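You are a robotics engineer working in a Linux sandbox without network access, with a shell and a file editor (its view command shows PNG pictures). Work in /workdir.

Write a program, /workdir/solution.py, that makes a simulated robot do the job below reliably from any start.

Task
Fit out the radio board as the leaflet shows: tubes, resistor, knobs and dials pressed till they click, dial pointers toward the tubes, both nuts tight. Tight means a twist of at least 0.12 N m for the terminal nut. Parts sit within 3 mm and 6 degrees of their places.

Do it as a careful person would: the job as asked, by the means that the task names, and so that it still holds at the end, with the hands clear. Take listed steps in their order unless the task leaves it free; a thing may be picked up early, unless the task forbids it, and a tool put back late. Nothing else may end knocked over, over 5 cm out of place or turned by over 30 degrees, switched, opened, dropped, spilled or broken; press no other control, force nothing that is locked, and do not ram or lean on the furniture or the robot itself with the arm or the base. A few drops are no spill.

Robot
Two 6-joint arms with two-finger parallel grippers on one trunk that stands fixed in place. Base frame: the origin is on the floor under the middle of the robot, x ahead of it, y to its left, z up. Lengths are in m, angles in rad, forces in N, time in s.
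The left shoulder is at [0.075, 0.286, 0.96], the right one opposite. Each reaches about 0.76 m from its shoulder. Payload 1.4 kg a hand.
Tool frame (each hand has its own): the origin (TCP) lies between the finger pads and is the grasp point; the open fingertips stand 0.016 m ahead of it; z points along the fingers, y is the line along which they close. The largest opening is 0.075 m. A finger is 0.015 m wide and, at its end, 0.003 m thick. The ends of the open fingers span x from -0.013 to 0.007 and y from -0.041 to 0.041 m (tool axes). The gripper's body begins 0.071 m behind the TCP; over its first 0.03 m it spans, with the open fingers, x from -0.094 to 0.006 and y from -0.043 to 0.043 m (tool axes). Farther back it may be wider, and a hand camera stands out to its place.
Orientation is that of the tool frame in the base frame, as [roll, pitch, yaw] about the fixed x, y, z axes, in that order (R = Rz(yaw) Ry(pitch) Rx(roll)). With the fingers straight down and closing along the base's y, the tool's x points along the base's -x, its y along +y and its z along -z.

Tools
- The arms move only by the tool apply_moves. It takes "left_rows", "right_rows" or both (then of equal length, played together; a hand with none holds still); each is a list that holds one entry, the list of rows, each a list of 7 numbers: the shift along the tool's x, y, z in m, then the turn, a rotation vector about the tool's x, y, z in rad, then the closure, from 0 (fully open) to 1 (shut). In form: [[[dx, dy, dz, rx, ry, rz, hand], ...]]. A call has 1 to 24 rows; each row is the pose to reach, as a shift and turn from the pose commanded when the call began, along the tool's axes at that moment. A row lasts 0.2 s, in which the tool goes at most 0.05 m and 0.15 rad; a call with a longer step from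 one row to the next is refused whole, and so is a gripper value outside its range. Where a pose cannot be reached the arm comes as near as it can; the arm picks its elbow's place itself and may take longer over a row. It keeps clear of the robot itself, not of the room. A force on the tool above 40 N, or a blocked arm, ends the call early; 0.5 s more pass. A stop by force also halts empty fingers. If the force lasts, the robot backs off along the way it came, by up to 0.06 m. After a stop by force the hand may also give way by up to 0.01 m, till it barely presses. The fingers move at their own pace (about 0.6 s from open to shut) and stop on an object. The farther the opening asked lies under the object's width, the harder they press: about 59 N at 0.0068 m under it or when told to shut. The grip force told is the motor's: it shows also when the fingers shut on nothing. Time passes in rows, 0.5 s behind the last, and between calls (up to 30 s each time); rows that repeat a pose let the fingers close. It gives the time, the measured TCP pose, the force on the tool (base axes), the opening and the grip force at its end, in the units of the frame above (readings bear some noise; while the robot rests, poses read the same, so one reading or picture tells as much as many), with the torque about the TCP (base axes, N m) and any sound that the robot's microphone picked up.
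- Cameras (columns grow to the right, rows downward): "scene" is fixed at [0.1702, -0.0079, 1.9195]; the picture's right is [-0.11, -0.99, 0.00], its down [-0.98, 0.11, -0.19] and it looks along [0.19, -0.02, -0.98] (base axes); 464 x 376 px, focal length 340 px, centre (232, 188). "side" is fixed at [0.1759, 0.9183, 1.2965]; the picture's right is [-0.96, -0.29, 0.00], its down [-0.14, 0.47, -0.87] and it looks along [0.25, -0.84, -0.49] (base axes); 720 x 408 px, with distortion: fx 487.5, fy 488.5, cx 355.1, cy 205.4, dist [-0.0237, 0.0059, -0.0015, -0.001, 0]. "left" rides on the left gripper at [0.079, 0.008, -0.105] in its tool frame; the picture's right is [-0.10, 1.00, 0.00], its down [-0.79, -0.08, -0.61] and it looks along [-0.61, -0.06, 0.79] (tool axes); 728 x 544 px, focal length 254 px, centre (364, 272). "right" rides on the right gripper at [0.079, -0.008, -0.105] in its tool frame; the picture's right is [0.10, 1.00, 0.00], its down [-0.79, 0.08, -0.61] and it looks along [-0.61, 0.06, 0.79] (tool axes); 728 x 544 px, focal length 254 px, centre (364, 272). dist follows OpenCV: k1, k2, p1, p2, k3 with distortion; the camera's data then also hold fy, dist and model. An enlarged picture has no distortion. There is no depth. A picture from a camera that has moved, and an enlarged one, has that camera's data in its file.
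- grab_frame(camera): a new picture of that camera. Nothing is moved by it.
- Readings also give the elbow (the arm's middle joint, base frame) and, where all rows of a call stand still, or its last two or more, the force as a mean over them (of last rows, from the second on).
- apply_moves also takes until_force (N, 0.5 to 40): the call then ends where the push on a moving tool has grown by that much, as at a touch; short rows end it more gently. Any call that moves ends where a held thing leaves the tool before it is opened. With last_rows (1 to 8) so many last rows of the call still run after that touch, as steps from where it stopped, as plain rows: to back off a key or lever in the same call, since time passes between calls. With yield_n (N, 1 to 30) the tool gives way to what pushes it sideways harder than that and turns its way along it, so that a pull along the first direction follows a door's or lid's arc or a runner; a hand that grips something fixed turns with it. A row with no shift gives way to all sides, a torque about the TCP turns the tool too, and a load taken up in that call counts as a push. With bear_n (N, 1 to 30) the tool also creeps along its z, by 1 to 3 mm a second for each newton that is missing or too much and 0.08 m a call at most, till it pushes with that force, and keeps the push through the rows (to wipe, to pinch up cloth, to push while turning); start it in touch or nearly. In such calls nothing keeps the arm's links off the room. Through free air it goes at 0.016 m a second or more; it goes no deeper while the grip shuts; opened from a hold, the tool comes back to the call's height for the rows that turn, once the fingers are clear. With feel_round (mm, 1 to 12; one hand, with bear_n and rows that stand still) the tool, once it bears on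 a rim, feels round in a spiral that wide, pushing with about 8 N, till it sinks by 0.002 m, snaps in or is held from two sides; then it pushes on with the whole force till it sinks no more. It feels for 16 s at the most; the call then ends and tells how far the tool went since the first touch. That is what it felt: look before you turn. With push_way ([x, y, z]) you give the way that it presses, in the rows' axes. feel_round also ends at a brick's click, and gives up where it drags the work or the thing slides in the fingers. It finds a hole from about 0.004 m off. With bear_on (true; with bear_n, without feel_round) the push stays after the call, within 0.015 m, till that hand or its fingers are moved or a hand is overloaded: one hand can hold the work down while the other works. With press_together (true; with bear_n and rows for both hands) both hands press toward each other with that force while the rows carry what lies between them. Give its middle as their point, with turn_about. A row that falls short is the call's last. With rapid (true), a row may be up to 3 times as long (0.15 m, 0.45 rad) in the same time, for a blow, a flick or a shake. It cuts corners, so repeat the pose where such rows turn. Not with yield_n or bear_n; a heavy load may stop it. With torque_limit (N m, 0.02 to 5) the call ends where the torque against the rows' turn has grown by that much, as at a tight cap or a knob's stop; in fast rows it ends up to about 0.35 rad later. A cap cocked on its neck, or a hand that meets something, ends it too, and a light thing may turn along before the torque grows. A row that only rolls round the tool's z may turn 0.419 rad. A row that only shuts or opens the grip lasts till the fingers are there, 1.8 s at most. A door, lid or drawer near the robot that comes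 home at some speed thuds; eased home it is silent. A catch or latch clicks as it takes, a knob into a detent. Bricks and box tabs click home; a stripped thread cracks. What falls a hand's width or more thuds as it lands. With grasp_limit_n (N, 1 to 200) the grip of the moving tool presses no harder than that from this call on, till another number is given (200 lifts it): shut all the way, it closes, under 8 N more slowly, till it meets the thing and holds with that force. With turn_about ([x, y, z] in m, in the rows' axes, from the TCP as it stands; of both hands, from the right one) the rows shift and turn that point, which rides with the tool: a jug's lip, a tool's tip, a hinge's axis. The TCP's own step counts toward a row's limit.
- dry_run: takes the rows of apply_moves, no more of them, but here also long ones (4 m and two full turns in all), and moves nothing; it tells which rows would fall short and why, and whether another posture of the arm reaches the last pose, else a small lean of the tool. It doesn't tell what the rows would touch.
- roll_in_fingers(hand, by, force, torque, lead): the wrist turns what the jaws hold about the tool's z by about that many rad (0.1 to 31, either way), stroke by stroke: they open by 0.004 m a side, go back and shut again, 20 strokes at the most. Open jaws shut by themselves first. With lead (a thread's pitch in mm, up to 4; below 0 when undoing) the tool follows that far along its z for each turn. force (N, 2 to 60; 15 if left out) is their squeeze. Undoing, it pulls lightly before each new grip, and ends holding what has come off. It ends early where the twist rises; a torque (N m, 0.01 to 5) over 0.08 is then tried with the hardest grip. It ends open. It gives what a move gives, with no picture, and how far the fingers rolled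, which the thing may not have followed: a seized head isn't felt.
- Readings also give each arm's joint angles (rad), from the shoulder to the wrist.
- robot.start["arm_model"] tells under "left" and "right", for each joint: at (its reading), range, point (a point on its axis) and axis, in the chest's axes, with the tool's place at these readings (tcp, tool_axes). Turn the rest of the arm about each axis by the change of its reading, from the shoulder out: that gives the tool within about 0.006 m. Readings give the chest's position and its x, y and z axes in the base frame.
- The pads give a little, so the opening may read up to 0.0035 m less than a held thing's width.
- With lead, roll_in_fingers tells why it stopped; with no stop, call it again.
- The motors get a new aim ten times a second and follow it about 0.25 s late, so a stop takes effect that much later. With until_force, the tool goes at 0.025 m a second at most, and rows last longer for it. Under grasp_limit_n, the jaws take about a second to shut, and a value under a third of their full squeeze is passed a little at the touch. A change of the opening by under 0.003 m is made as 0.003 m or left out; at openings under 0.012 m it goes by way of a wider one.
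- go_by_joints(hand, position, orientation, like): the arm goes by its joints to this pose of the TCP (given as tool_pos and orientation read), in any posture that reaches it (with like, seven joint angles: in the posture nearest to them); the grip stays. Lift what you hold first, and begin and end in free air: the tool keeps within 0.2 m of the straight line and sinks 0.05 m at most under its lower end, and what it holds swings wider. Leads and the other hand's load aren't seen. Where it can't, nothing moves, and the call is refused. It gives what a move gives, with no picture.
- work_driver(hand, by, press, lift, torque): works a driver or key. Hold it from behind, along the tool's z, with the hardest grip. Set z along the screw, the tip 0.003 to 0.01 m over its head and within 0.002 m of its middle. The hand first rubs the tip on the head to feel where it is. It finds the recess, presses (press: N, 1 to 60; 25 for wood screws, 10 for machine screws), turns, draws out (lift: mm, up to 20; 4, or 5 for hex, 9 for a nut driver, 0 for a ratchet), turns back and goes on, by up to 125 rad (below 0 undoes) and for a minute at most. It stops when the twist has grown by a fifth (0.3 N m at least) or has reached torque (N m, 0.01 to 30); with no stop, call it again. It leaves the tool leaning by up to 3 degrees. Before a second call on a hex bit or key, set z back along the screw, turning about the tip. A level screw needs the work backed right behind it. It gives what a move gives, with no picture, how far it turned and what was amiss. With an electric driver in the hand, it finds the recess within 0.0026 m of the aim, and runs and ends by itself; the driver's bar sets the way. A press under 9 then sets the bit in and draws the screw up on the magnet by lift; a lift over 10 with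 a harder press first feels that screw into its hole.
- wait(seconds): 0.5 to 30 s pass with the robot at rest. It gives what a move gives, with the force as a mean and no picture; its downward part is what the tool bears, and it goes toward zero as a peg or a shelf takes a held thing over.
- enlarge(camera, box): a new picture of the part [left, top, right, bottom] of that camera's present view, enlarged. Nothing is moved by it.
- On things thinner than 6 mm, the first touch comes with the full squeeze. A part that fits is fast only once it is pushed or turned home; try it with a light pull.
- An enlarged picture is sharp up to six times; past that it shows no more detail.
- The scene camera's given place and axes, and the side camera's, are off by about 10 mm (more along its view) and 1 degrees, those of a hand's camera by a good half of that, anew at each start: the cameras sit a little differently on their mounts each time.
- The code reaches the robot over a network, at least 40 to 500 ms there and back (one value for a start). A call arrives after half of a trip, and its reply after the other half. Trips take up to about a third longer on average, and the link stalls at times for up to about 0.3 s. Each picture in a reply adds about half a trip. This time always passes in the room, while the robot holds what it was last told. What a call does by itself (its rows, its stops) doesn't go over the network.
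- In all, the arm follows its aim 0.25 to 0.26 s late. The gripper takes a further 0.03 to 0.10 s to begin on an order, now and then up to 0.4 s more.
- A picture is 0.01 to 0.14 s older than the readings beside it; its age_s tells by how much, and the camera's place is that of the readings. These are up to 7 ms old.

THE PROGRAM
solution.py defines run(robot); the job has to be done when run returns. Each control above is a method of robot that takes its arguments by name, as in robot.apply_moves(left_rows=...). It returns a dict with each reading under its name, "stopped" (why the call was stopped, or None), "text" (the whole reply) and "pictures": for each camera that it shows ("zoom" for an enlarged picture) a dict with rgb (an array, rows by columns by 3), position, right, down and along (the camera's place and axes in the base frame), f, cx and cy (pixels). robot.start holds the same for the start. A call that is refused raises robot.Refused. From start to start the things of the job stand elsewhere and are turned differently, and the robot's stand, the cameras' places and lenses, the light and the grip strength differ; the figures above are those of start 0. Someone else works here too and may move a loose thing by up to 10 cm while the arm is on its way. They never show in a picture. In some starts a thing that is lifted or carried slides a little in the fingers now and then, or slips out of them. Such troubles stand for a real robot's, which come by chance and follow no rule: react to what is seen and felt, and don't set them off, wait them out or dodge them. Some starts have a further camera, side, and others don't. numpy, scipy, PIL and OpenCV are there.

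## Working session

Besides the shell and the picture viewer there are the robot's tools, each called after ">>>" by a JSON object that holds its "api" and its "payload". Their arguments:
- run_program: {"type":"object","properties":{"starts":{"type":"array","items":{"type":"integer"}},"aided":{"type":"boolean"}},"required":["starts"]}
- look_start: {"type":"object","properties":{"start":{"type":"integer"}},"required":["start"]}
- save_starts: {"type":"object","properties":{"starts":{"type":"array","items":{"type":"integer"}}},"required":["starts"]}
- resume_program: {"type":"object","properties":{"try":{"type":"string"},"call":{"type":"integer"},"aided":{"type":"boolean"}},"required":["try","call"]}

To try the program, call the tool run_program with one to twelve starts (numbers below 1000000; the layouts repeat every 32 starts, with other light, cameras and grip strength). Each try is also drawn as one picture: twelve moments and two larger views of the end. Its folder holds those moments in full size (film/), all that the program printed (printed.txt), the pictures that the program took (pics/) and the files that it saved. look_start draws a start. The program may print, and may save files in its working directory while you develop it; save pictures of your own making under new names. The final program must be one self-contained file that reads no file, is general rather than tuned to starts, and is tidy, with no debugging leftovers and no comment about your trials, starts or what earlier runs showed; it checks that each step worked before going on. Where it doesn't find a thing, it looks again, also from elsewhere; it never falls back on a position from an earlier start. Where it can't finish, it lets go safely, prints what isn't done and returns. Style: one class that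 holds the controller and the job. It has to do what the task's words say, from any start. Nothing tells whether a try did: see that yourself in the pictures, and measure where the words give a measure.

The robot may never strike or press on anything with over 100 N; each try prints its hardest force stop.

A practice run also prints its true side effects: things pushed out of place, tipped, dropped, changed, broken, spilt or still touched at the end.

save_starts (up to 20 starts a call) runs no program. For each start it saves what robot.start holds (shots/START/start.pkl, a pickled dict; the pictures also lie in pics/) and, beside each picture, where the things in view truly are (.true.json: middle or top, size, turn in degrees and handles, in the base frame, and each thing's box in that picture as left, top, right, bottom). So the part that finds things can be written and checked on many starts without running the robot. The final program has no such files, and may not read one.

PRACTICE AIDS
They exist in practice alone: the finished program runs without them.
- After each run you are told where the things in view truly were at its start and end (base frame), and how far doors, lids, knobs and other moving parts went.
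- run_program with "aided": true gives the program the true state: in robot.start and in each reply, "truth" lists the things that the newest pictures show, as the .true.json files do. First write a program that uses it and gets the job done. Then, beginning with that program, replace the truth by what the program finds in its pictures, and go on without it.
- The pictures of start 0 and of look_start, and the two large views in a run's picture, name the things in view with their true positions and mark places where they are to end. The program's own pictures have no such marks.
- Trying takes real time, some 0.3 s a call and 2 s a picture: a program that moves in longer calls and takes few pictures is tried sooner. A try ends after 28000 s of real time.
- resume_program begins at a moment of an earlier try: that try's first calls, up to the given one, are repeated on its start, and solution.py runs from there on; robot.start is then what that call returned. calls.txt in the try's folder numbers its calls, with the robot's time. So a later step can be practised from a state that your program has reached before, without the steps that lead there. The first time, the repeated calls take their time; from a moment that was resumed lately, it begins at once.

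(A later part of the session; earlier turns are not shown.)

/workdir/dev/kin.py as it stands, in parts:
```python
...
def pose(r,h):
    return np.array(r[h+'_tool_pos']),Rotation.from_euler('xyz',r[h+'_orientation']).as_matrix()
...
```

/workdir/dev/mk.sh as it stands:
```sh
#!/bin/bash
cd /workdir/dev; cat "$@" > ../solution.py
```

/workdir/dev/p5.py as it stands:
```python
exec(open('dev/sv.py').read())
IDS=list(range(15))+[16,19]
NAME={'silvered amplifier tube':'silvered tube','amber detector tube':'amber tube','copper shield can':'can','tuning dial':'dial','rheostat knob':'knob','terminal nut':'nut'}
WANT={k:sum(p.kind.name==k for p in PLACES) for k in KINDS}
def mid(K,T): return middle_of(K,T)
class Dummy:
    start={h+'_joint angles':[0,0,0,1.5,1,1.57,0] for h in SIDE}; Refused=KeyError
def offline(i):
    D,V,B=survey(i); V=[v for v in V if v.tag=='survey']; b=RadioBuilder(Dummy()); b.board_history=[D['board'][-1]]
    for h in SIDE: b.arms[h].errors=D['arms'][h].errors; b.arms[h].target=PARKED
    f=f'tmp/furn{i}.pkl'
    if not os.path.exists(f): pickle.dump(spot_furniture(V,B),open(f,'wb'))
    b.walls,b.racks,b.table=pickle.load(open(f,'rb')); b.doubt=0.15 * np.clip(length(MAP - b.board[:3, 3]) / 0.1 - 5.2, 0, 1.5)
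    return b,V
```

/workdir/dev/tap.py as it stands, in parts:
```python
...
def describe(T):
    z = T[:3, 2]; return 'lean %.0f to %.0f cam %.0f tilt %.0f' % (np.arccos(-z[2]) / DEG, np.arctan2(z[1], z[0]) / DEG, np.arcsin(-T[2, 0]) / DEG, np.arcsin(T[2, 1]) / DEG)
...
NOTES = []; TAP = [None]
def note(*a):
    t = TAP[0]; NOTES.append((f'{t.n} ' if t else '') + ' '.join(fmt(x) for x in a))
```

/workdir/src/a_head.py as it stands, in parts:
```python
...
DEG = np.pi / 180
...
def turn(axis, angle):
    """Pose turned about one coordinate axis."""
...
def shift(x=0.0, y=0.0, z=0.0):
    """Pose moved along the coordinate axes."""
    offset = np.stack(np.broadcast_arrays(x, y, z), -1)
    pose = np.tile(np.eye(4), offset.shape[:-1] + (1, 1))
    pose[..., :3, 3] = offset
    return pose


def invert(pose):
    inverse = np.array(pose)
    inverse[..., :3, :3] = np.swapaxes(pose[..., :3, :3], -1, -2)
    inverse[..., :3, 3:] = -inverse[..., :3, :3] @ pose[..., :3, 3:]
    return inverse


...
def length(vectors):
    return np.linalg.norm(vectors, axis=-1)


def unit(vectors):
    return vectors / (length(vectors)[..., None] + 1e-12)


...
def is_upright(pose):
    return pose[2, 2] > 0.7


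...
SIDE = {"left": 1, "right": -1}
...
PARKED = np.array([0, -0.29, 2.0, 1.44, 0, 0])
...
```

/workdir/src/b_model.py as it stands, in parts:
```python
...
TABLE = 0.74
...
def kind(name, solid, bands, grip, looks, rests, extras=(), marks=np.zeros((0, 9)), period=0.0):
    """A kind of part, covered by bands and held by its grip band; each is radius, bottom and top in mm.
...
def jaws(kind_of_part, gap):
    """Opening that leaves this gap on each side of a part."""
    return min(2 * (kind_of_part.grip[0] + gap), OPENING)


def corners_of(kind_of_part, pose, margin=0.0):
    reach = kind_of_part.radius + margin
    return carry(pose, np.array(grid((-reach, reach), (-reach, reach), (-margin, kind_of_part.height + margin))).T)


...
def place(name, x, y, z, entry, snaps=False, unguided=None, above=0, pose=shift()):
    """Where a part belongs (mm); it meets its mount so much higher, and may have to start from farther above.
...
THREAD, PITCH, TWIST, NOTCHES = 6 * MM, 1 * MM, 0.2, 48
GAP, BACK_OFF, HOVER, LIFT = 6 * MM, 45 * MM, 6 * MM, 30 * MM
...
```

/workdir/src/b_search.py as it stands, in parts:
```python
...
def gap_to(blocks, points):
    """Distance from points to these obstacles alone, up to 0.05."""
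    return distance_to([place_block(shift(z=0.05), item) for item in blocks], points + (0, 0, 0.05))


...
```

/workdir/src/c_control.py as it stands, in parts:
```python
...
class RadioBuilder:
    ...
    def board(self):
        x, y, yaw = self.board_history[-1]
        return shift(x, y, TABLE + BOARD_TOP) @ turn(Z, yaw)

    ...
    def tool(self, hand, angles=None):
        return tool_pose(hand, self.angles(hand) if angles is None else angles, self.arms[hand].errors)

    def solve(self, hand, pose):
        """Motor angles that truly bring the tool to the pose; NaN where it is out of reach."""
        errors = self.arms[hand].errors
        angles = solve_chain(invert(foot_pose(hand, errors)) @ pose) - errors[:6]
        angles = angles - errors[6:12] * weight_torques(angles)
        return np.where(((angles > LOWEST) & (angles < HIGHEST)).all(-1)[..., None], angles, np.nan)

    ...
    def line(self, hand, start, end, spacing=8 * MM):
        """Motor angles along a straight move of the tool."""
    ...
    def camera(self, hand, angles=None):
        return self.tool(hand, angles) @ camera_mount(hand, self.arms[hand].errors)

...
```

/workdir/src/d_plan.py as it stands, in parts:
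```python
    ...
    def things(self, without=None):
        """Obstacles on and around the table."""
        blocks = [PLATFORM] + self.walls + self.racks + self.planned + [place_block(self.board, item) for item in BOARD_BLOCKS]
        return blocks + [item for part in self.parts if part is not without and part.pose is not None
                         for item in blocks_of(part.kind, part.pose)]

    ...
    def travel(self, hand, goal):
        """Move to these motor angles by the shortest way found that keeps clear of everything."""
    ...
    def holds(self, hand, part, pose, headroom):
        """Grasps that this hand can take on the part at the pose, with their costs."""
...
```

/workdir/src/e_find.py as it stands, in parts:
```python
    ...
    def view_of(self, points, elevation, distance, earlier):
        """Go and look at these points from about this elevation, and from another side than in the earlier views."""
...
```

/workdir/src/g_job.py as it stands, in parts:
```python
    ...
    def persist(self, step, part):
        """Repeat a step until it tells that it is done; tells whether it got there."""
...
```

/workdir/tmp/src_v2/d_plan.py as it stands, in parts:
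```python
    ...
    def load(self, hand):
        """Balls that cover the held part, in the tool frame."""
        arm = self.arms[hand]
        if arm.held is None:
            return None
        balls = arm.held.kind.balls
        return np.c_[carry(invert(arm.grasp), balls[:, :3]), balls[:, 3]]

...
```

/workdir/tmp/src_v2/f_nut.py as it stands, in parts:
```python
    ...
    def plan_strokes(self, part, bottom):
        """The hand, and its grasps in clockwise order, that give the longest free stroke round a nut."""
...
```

```bash
cd /workdir; cat > dev/s1.py <<'E'
exec(open('dev/p5.py').read())
class Sim(RadioBuilder):
    def angles(s,h): return s.arms[h].target if hasattr(s,'arms') and h in s.arms else PARKED
    def play(s,h,path,push=0.,**k):
        a=s.arms[h]; path=np.array(path); assert not np.isnan(path).any(); a.target=path[-1]
        s.reply=dict(s.reply); s.reply[h+'_width']=a.width; s.reply[h+'_gripper_force']=0; s.reply[h+'_wrist_force']=0
    def ease_in(s,h,pose,on): s.arms[h].target=s.line(h,pose,pose)[-1]; s.line(h,pose,on)
    def grip(s,h,w):
        s.arms[h].width=w; r=w or jaws(s.cur.kind,0); s.reply[h+'_width']=r; return r
    def look(s,h,points=None,box=None): return SimpleNamespace(hand=h,angles=s.arms[h].target,pose=s.camera(h))
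    def hide_hand(s,v): return v
    def locate(s,p):
        s.cur=p; v=s.view_of(corners_of(p.kind,p.pose,.02),(24 if p.kind.extras else 55)*DEG,(.16,.4),[]); r=v.pose[:3,3]-mid(p.kind,p.pose); note('view',v.hand,length(r),np.arcsin(unit(r)[2])/DEG)
    def refit(s,v,k,pose): return SimpleNamespace(pose=pose,share=1)
    def see_held(s,h,around=None): s.reply[h+'_width']=jaws(s.arms[h].held.kind,0)
    def measure(s,h,seat):
        T=invert(s.board)@s.tool(h)@invert(s.arms[h].grasp); return shift(z=-min((T-seat)[2,3],.02))@T if s.leaning else T
    leaning=False
    def bear(s,h,f,steps=3): s.leaning=f>0
    def press(s,h,seat): return True
    def see_seated(s,h,p): return shift(),p.pose
    def tighten(s,part):
        h,G=s.plan_strokes(part); s.grip(h,jaws(part.kind,.004)); s.travel(h,s.solve(h,shift(z=LIFT)@part.pose@G[len(G)//2])); part.pose=shift(z=-THREAD)@part.pose; s.arms[h].target=s.solve(h,shift(z=LIFT)@part.pose@G[-3]); print('   strokes',h,len(G),describe(part.pose@G[len(G)//2]))
    def set_down(s,h,st=None): p=s.arms[h].held; a=mid(p.kind,s.tool(h)@invert(s.arms[h].grasp)); super().set_down(h,st); print('   down',p.kind.name,h,a[:2],'->',mid(p.kind,p.pose)[:2],is_upright(p.pose))
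def sim(i):
    D=load(f'01[23]_start{i}'); b=Sim(Dummy()); b.board_history=[D['board'][-1]]; b.reply={h+k:0 for h in SIDE for k in ('_width','_gripper_force')}
    for h in SIDE: b.arms[h].errors=D['arms'][h].errors; b.arms[h].target=PARKED
    b.walls,b.racks,b.table=pickle.load(open(f'tmp/furn{i}.pkl','rb'))
    for p,T in zip(b.parts,pickle.load(open(f'tmp/res{i}.pkl','rb'))):
        m=mid(p.kind,T); flip=shift(*m)@turn(Z,np.pi)@shift(*-m)@T
        if i==3 and is_upright(T) and 'tube' in p.kind.name: T=shift(.457,.335,TABLE+.005) if m[0]>.3 else shift(.197,.309,TABLE)@p.kind.rests[0]
        if i==4 and p.kind.name=='red coil': T=flip
        if i==8 and m[0]>.68 and 'silv' in p.kind.name: T=shift(.019,.011)@flip
        p.pose=T; p.last_seen=m
    return b
if __name__=='__main__':
  for i in map(int,sys.argv[1:]):
    t0=time.time(); b=sim(i); NOTES.clear(); print('START',i,b.board_history[-1])
    for p in b.parts: b.persist(b.keep_reachable,p)
    for k,p in enumerate(b.parts):
        note('==',k,p.kind.name); n=[0]
        def step(p):
            n[0]+=1
            return True if n[0]>4 else b.fit(p)
        b.persist(step,p)
        if not p.seated:
            print('   FAILED',k,p.kind.name,p.last_seen[:2],p.pose[:3,2] if p.pose is not None else None); p.pose=b.board@p.place.seat
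            for a in b.arms.values(): a.held=None; a.target=PARKED
    open(f'tmp/notes{i}.txt','w').write('\n'.join(NOTES)); print('   time',round(time.time()-t0),flush=True)
E
time (timeout 560 python dev/s1.py 0 1 2 > tmp/o1 2>&1 & timeout 560 python dev/s1.py 4 5 10 > tmp/o2 2>&1; wait); cat tmp/o1 tmp/o2
```

```text
START 0 [ 0.43 -0.05 -1.57]
   down resistor right [ 0.46 -0.31] -> [ 0.37 -0.3 ] False
   down silvered tube left [0.29 0.22] -> [0.37 0.2 ] False
   down silvered tube left [0.26 0.03] -> [0.3 0.2] False
   strokes left 20 lean 34 to 43 cam 34 tilt 0
nut: the goal is out of reach
nut: the goal is out of reach
nut: the goal is out of reach
nut: the goal is out of reach
   down dial right [ 0.41 -0.51] -> [ 0.4 -0.4] True
   time 29
START 1 [ 0.48 -0.02 -1.61]
   down silvered tube left [0.65 0.07] -> [0.35 0.45] False
   down silvered tube left [0.71 0.35] -> [ 0.42 -0.25] False
silvered tube: there is no free way
silvered tube: there is no free way
silvered tube: there is no free way
silvered tube: there is no free way
silvered tube: there is no free way
silvered tube: there is no free way
   down silvered tube right [0.34 0.27] -> [ 0.5  -0.44] False
   strokes left 19 lean 34 to 7 cam 34 tilt 0
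   strokes left 24 lean 11 to 83 cam 11 tilt 0
dial: no grasp reaches it
dial: no grasp reaches it
dial: no grasp reaches it
dial: no grasp reaches it
   FAILED 16 dial [ 0.74 -0.48] [ 0. -0.  1.]
   time 41
START 2 [ 0.46 -0.06 -1.58]
resistor: no grasp reaches it
   down resistor right [ 0.45 -0.34] -> [ 0.45 -0.35] False
silvered tube: no grasp reaches it
silvered tube: no grasp reaches it
silvered tube: no grasp reaches it
silvered tube: no grasp reaches it
   FAILED 0 silvered tube [0.73 0.23] [ 0.98 -0.16  0.07]
silvered tube: no grasp reaches it
silvered tube: no grasp reaches it
silvered tube: no grasp reaches it
silvered tube: no grasp reaches it
   FAILED 2 silvered tube [0.72 0.42] [0.82 0.56 0.07]
   down amber tube left [0.49 0.45] -> [0.48 0.43] True
   strokes left 20 lean 34 to 25 cam 34 tilt 0
nut: the goal is out of reach
nut: the goal is out of reach
nut: the goal is out of reach
nut: the goal is out of reach
   time 33
START 4 [ 0.46  0.05 -1.39]
   down silvered tube left [0.65 0.11] -> [0.61 0.13] False
   down silvered tube left [0.6  0.13] -> [0.62 0.13] False
   down silvered tube left [0.61 0.13] -> [0.36 0.46] False
   down silvered tube left [0.67 0.29] -> [0.62 0.13] False
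   down silvered tube left [0.62 0.13] -> [ 0.35 -0.16] False
   down amber tube left [0.69 0.39] -> [0.36 0.44] False
   down red coil right [ 0.52 -0.21] -> [ 0.44 -0.22] True
nut: the goal is out of reach
nut: the goal is out of reach
nut: the goal is out of reach
nut: the goal is out of reach
nut: no grasp reaches it
nut: no grasp reaches it
nut: no grasp reaches it
nut: no grasp reaches it
   FAILED 12 nut [ 0.79 -0.28] [-0. -0.  1.]
   down dial right [ 0.39 -0.43] -> [ 0.48 -0.29] True
   time 36
START 5 [ 0.31 -0.05  1.7 ]
   down silvered tube left [0.33 0.38] -> [0.48 0.12] False
   down silvered tube left [0.64 0.34] -> [0.32 0.35] False
   down resistor right [ 0.32 -0.31] -> [ 0.45 -0.02] False
nut: the goal is out of reach
nut: the goal is out of reach
nut: the goal is out of reach
nut: the goal is out of reach
   strokes right 24 lean 0 to -50 cam 0 tilt 0
knob: there is no free way
knob: there is no free way
knob: there is no free way
knob: there is no free way
   FAILED 13 knob [ 0.38 -0.49] [0. 0. 1.]
   time 29
START 10 [ 0.48 -0.04 -1.63]
   down resistor right [ 0.45 -0.29] -> [ 0.46 -0.34] False
   down silvered tube left [0.34 0.23] -> [0.36 0.2 ] False
amber tube: no grasp reaches it
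amber tube: no grasp reaches it
amber tube: no grasp reaches it
amber tube: no grasp reaches it
   FAILED 4 amber tube [0.76 0.39] [0.89 0.45 0.07]
   strokes left 19 lean 34 to 24 cam 34 tilt 0
nut: the goal is out of reach
nut: the goal is out of reach
nut: the goal is out of reach
nut: the goal is out of reach
   time 28
real	1m43.942s
user	3m9.931s
sys	0m5.346s
```

```bash
cd /workdir; sed -i 's/h,G=s.plan_strokes(part); s.grip/h,G=s.plan_strokes(part); part.pose=s.board@part.place.seat; s.grip/' dev/s1.py; cat > tmp/q.py <<'E'
exec(open('dev/s1.py').read().split("if __name__=='__main__':\n  for")[0])
for i in IDS:
    b=sim(i); out=[]
    for p in b.parts:
        m=p.last_seen; h='left' if m[1]>0 else 'right'; d=m[:2]-(.06,.3*SIDE[h]); r=length(d); gap=gap_to(b.walls,m[None])[0]
        if r>.63 or gap<.04:
            c=min(b.holds(k,p,p.pose,LIFT)[1].min(initial=99) for k in SIDE)
            out.append(f"{p.kind.name}({m[0]:.2f},{m[1]:.2f}) r{r:.3f} w{gap*1e3:.0f} c{c:.1f}"+('' if is_upright(p.pose) else f" ax{np.arccos(unit(p.pose[:2,2])@unit(d))/DEG:.0f}"))
    print(i,'; '.join(out),flush=True)
for i in (15,17,18):
    print(i,[(t['name'],t['centre'][:2],round(min(length(np.array(t['centre'][:2])-(.06,.3*s)) for s in (1,-1)),3)) for t in things(i) if min(length(np.array(t['centre'][:2])-(.06,.3*s)) for s in (1,-1))>.64])
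E
python tmp/q.py
```

```text
0 nut(0.72,-0.33) r0.663 w57 c1.2; nut(0.66,-0.51) r0.632 w57 c0.9
1 silvered tube(0.71,0.35) r0.654 w68 c1.1 ax61; red coil(0.71,-0.34) r0.652 w78 c0.0; knob(0.44,-0.49) r0.425 w39 c1.4; dial(0.74,-0.48) r0.699 w50 c99.0
2 silvered tube(0.73,0.23) r0.678 w68 c99.0 ax3; silvered tube(0.72,0.42) r0.676 w68 c1.9 ax24; blue coil(0.64,-0.55) r0.629 w30 c0.7; can(0.63,0.01) r0.641 w83 c0.1
3 
4 amber tube(0.69,0.39) r0.637 w68 c0.8 ax82; blue coil(0.73,-0.30) r0.674 w78 c0.1; nut(0.79,-0.28) r0.735 w57 c99.0; knob(0.68,-0.07) r0.661 w60 c1.4; dial(0.39,-0.43) r0.357 w38 c1.1
5 dial(0.70,-0.35) r0.639 w62 c0.4
6 
7 nut(0.66,-0.51) r0.640 w56 c0.9; dial(0.70,-0.34) r0.642 w62 c0.4
8 silvered tube(0.64,0.56) r0.633 w68 c0.7 ax96; silvered tube(0.76,0.44) r0.711 w68 c99.0 ax21; green coil(0.72,-0.21) r0.662 w78 c0.0; red coil(0.68,0.07) r0.663 w67 c0.4; blue coil(0.73,-0.30) r0.666 w78 c0.1; dial(0.66,-0.07) r0.639 w62 c0.5
9 silvered tube(0.69,0.41) r0.638 w68 c1.2 ax83; red coil(0.69,-0.38) r0.635 w78 c0.0; nut(0.69,-0.49) r0.658 w57 c1.0
10 silvered tube(0.71,0.25) r0.655 w68 c0.4 ax140; amber tube(0.76,0.39) r0.703 w68 c99.0 ax20; can(0.68,0.03) r0.674 w83 c0.3
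11 dial(0.69,-0.37) r0.630 w62 c0.3
12 silvered tube(0.66,0.01) r0.664 w68 c99.0 ax18; silvered tube(0.68,0.12) r0.645 w68 c0.8 ax108; amber tube(0.77,0.39) r0.717 w68 c99.0 ax88; knob(0.79,-0.35) r0.735 w42 c99.0
13 silvered tube(0.70,0.15) r0.660 w68 c1.9 ax22; silvered tube(0.79,0.39) r0.731 w68 c99.0 ax62; nut(0.76,-0.40) r0.710 w57 c99.0; nut(0.43,-0.46) r0.404 w19 c99.0
14 silvered tube(0.73,0.33) r0.668 w68 c2.1 ax78; green coil(0.74,-0.27) r0.676 w78 c0.1; can(0.79,0.44) r0.743 w83 c99.0; dial(0.73,-0.36) r0.677 w62 c1.3
16 knob(0.37,-0.49) r0.366 w25 c99.0
19 amber tube(0.70,0.30) r0.644 w68 c0.7 ax39; blue coil(0.64,-0.01) r0.650 w78 c0.1; nut(0.78,-0.40) r0.724 w56 c99.0
15 []
17 []
18 []
```

```bash
cd /workdir; ls; ls src dev; wc src/*; cat mk.sh; cat src/a_head.py
```

```text
__pycache__
dev
mk.sh
mont.py
pics
runs
shots
solution.py
src
start0
tmp
truth.py
dev:
b1.py
b2.py
b3.py
b4.py
b5.py
b6.py
b7.py
c1.py
c2.py
e1.py
e2.py
e3.py
e4.py
e5.py
env0.py
exp.py
kin.py
lib.py
mk.sh
p1.py
p10.py
p11.py
p12.py
p13.py
p2.py
p3.py
p4.py
p5.py
p6.py
p7.py
p8.py
p9.py
refine.py
s1.py
sv.py
tap.py
trk.py
x1.py
x10.py
x2.py
x3.py
x4.py
x5.py
x6.py
x7.py
x8.py
x9.py

src:
a_head.py
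b_model.py
b_search.py
c_control.py
d_plan.py
e_find.py
f_handle.py
g_job.py
  171   924  6410 src/a_head.py
  524  3892 28107 src/b_model.py
  160  1213  8849 src/b_search.py
  223  1297 12155 src/c_control.py
  199  1389 12261 src/d_plan.py
  154  1037  8924 src/e_find.py
  204  1306 10974 src/f_handle.py
   98   421  4274 src/g_job.py
 1733 11479 91954 total
#!/bin/bash
# mk.sh NAME [checkpoint.pkl]
cd /workdir; cat src/[a-y]_*.py dev/tap.py > solution.py
python - "$2" >> solution.py <<'P'
import sys,base64,zlib
print('CHECKPOINT =',repr(base64.b64encode(zlib.compress(open(sys.argv[1],'rb').read())).decode() if sys.argv[1] else ''))
P
cat dev/env0.py "dev/$1.py" >> solution.py; python -m py_compile solution.py
"""Fit out the breadboard radio in the order of its leaflet.

Both arms calibrate themselves on the board's markings, find the loose parts
with the hand cameras and fit them one by one under visual control.
Poses are 4x4 matrices in the base frame and may come in batches.
"""
from types import SimpleNamespace

import cv2
import numpy as np
from scipy.optimize import least_squares
from scipy.spatial.transform import Rotation

MM = 1e-3
DEG = np.pi / 180
X, Y, Z = 0, 1, 2


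def turn(axis, angle):
    """Pose turned about one coordinate axis."""
    angle = np.asarray(angle, float)
    pose = np.tile(np.eye(4), angle.shape + (1, 1))
    i, j = (axis + 1) % 3, (axis + 2) % 3
    pose[..., i, i] = pose[..., j, j] = np.cos(angle)
    pose[..., j, i] = np.sin(angle)
    pose[..., i, j] = -np.sin(angle)
    return pose


def shift(x=0.0, y=0.0, z=0.0):
    """Pose moved along the coordinate axes."""
    offset = np.stack(np.broadcast_arrays(x, y, z), -1)
    pose = np.tile(np.eye(4), offset.shape[:-1] + (1, 1))
    pose[..., :3, 3] = offset
    return pose


def invert(pose):
    inverse = np.array(pose)
    inverse[..., :3, :3] = np.swapaxes(pose[..., :3, :3], -1, -2)
    inverse[..., :3, 3:] = -inverse[..., :3, :3] @ pose[..., :3, 3:]
    return inverse


def to_pose(step):
    """Pose from a shift followed by a rotation vector."""
    step = np.asarray(step, float)
    pose = shift(step[..., 0], step[..., 1], step[..., 2])
    pose[..., :3, :3] = Rotation.from_rotvec(step[..., 3:]).as_matrix()
    return pose


def to_step(pose):
    return np.concatenate([pose[..., :3, 3], Rotation.from_matrix(pose[..., :3, :3]).as_rotvec()], -1)


def carry(pose, points):
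    """Points of a frame, seen from the frame that the pose is given in."""
    return points @ np.swapaxes(pose[..., :3, :3], -1, -2) + pose[..., None, :3, 3]


def length(vectors):
    return np.linalg.norm(vectors, axis=-1)


def unit(vectors):
    return vectors / (length(vectors)[..., None] + 1e-12)


def grid(*axes):
    """All combinations of the given values, as one flat array for each axis."""
    return [values.ravel() for values in np.meshgrid(*axes, indexing="ij")]


def wrap(angle, period=2 * np.pi):
    return (angle + period / 2) % period - period / 2


def first_of(entry):
    return entry[0]


def is_upright(pose):
    return pose[2, 2] > 0.7


def heading_of(pose):
    return np.arctan2(pose[1, 0], pose[0, 0])


def pointing(heading, lean, roll=0.0):
    """Tool orientation: fingers down, leaning toward a heading, camera behind them."""
    return turn(Z, heading) @ turn(Y, np.pi - np.asarray(lean)) @ turn(Z, roll)


# The robot. Each joint is given by its axis and its offset from the joint before.
SIDE = {"left": 1, "right": -1}
OTHER = {"left": "right", "right": "left"}
JOINTS = ((Z, shift()), (Y, shift(0.02)), (Y, shift(z=0.264)),
          (Y, shift(-0.06, 0, 0.245)), (X, shift(z=0.074)), (Z, shift()))
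FLANGE = shift(0.044, 0, 0.1663)
LOWEST = np.array([-2.5, -1.5, 0.36, -1.51, -1.51, -2.03])
HIGHEST = np.array([2.5, 2.0, 2.95, 1.51, 1.51, 2.03])
STIFFNESS = np.array([80.0, 80.0, 80.0, 10.0, 10.0, 10.0])
FRICTION_LAG = np.array([0.15, 0.4, 0.3, 0.25, 0.2, 0.2]) * DEG
JOINT_STEP = np.array([0.14, 0.14, 0.16, 0.25, 0.25, 0.3])
RUN_UP = np.array([0.7, 1.2, 1.0, 1.6, 1.6, 1.6]) * DEG
MASSES = ((1, 1.47, (0, 0, 0.132)), (2, 0.98, (-0.03, 0, 0.122)), (3, 0.47, (0, 0, 0.037)),
          (4, 0.4, (0, 0, 0.03)), (5, 0.7, (0.009, 0, 0.086)))
MOUNT = {"left": to_pose([0.0794, 0.0077, -0.1045, -0.4964, -0.5473, 1.6020]),
         "right": to_pose([0.0791, -0.0077, -0.1040, -0.5332, -0.4845, 1.4156])}
OPENING = 0.075
PARKED = np.array([0, -0.29, 2.0, 1.44, 0, 0])
# Spread of an arm's errors: joint offsets, sag, foot pose and camera mount.
ARM_SPREAD = np.r_[0.01, 0.02, 0.02, 0.05, 0.05, 0.05, 1e-6, 0.001, 0.002, 0.006, 0.015, 1e-6,
                   [0.004] * 3, 0.015, 0.02, 0.002, [0.005] * 3, [0.008] * 3]
# Corners (x, z, thickness) of a finger and (x, y, z) of the gripper's body.
FINGER = np.array([(6, 16, 3), (-7, 16, 3), (6, -10, 8), (6, -45, 21), (6, -62, 21),
                   (-67, -36, 12), (-100, -52, 21), (-100, -62, 21)]) * MM
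BODY = np.array(grid((-96, 7), (-46, 46), (-60, -90))).T * MM


def outward(hand, x, y):
    """Heading from an arm's foot to a place."""
    return np.arctan2(y - 0.3 * SIDE[hand], x - 0.06)


def chain(angles):
    """Frames of the six joints and of the tool, seen from the arm's foot."""
    frames = [np.eye(4)]
    for k, (axis, offset) in enumerate(JOINTS):
        frames.append(frames[-1] @ offset @ turn(axis, angles[..., k]))
    return frames[1:] + [frames[-1] @ FLANGE]


def solve_chain(pose):
    """Joint angles, elbow up, for a tool pose seen from the arm's foot; NaN out of reach."""
    wrist = pose @ invert(FLANGE)
    swing = np.arctan2(wrist[..., 1, 3], wrist[..., 0, 3])
    wrist = turn(Z, -swing) @ wrist
    pitch = np.arctan2(wrist[..., 0, 2], wrist[..., 2, 2]) % (2 * np.pi)
    out = wrist[..., 0, 3] - 0.02 - 0.074 * np.sin(pitch)
    up = wrist[..., 2, 3] - 0.074 * np.cos(pitch)
    upper, fore = 0.264, np.hypot(0.06, 0.245)
    cosine = (out ** 2 + up ** 2 - upper ** 2 - fore ** 2) / (2 * upper * fore)
    bend = np.where(abs(cosine) < 1, np.arccos(np.clip(cosine, -1, 1)), np.nan)
    shoulder = np.arctan2(out, up) - np.arctan2(fore * np.sin(bend), upper + fore * cosine)
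    elbow = bend + np.arctan2(0.06, 0.245)
    return np.stack([swing, shoulder, elbow, pitch - shoulder - elbow, -np.arcsin(np.clip(wrist[..., 1, 2], -1, 1)),
                     np.arctan2(wrist[..., 1, 0], wrist[..., 1, 1])], -1)


def joint_torques(frames, point, force, joints=6):
    """Torques that a force at a point puts on the first joints."""
    torques = np.zeros(point.shape[:-1] + (6,))
    for k in range(joints):
        moment = np.cross(point - frames[k][..., :3, 3], force)
        torques[..., k] = (moment * frames[k][..., :3, JOINTS[k][0]]).sum(-1)
    return torques


def weight_torques(angles):
    frames = chain(angles)
    return sum(joint_torques(frames, (frames[k] @ np.r_[centre, 1])[..., :3], (0, 0, -9.81 * mass), k + 1)
               for k, mass, centre in MASSES)


def finger_corners(width):
    """Corners of both fingers in the tool frame."""
    x, z, thickness = np.vstack([FINGER, FINGER * (1, 1, 0)]).T
    return [np.c_[x, side * (width / 2 + thickness), z] for side in (-1, 1)]
```

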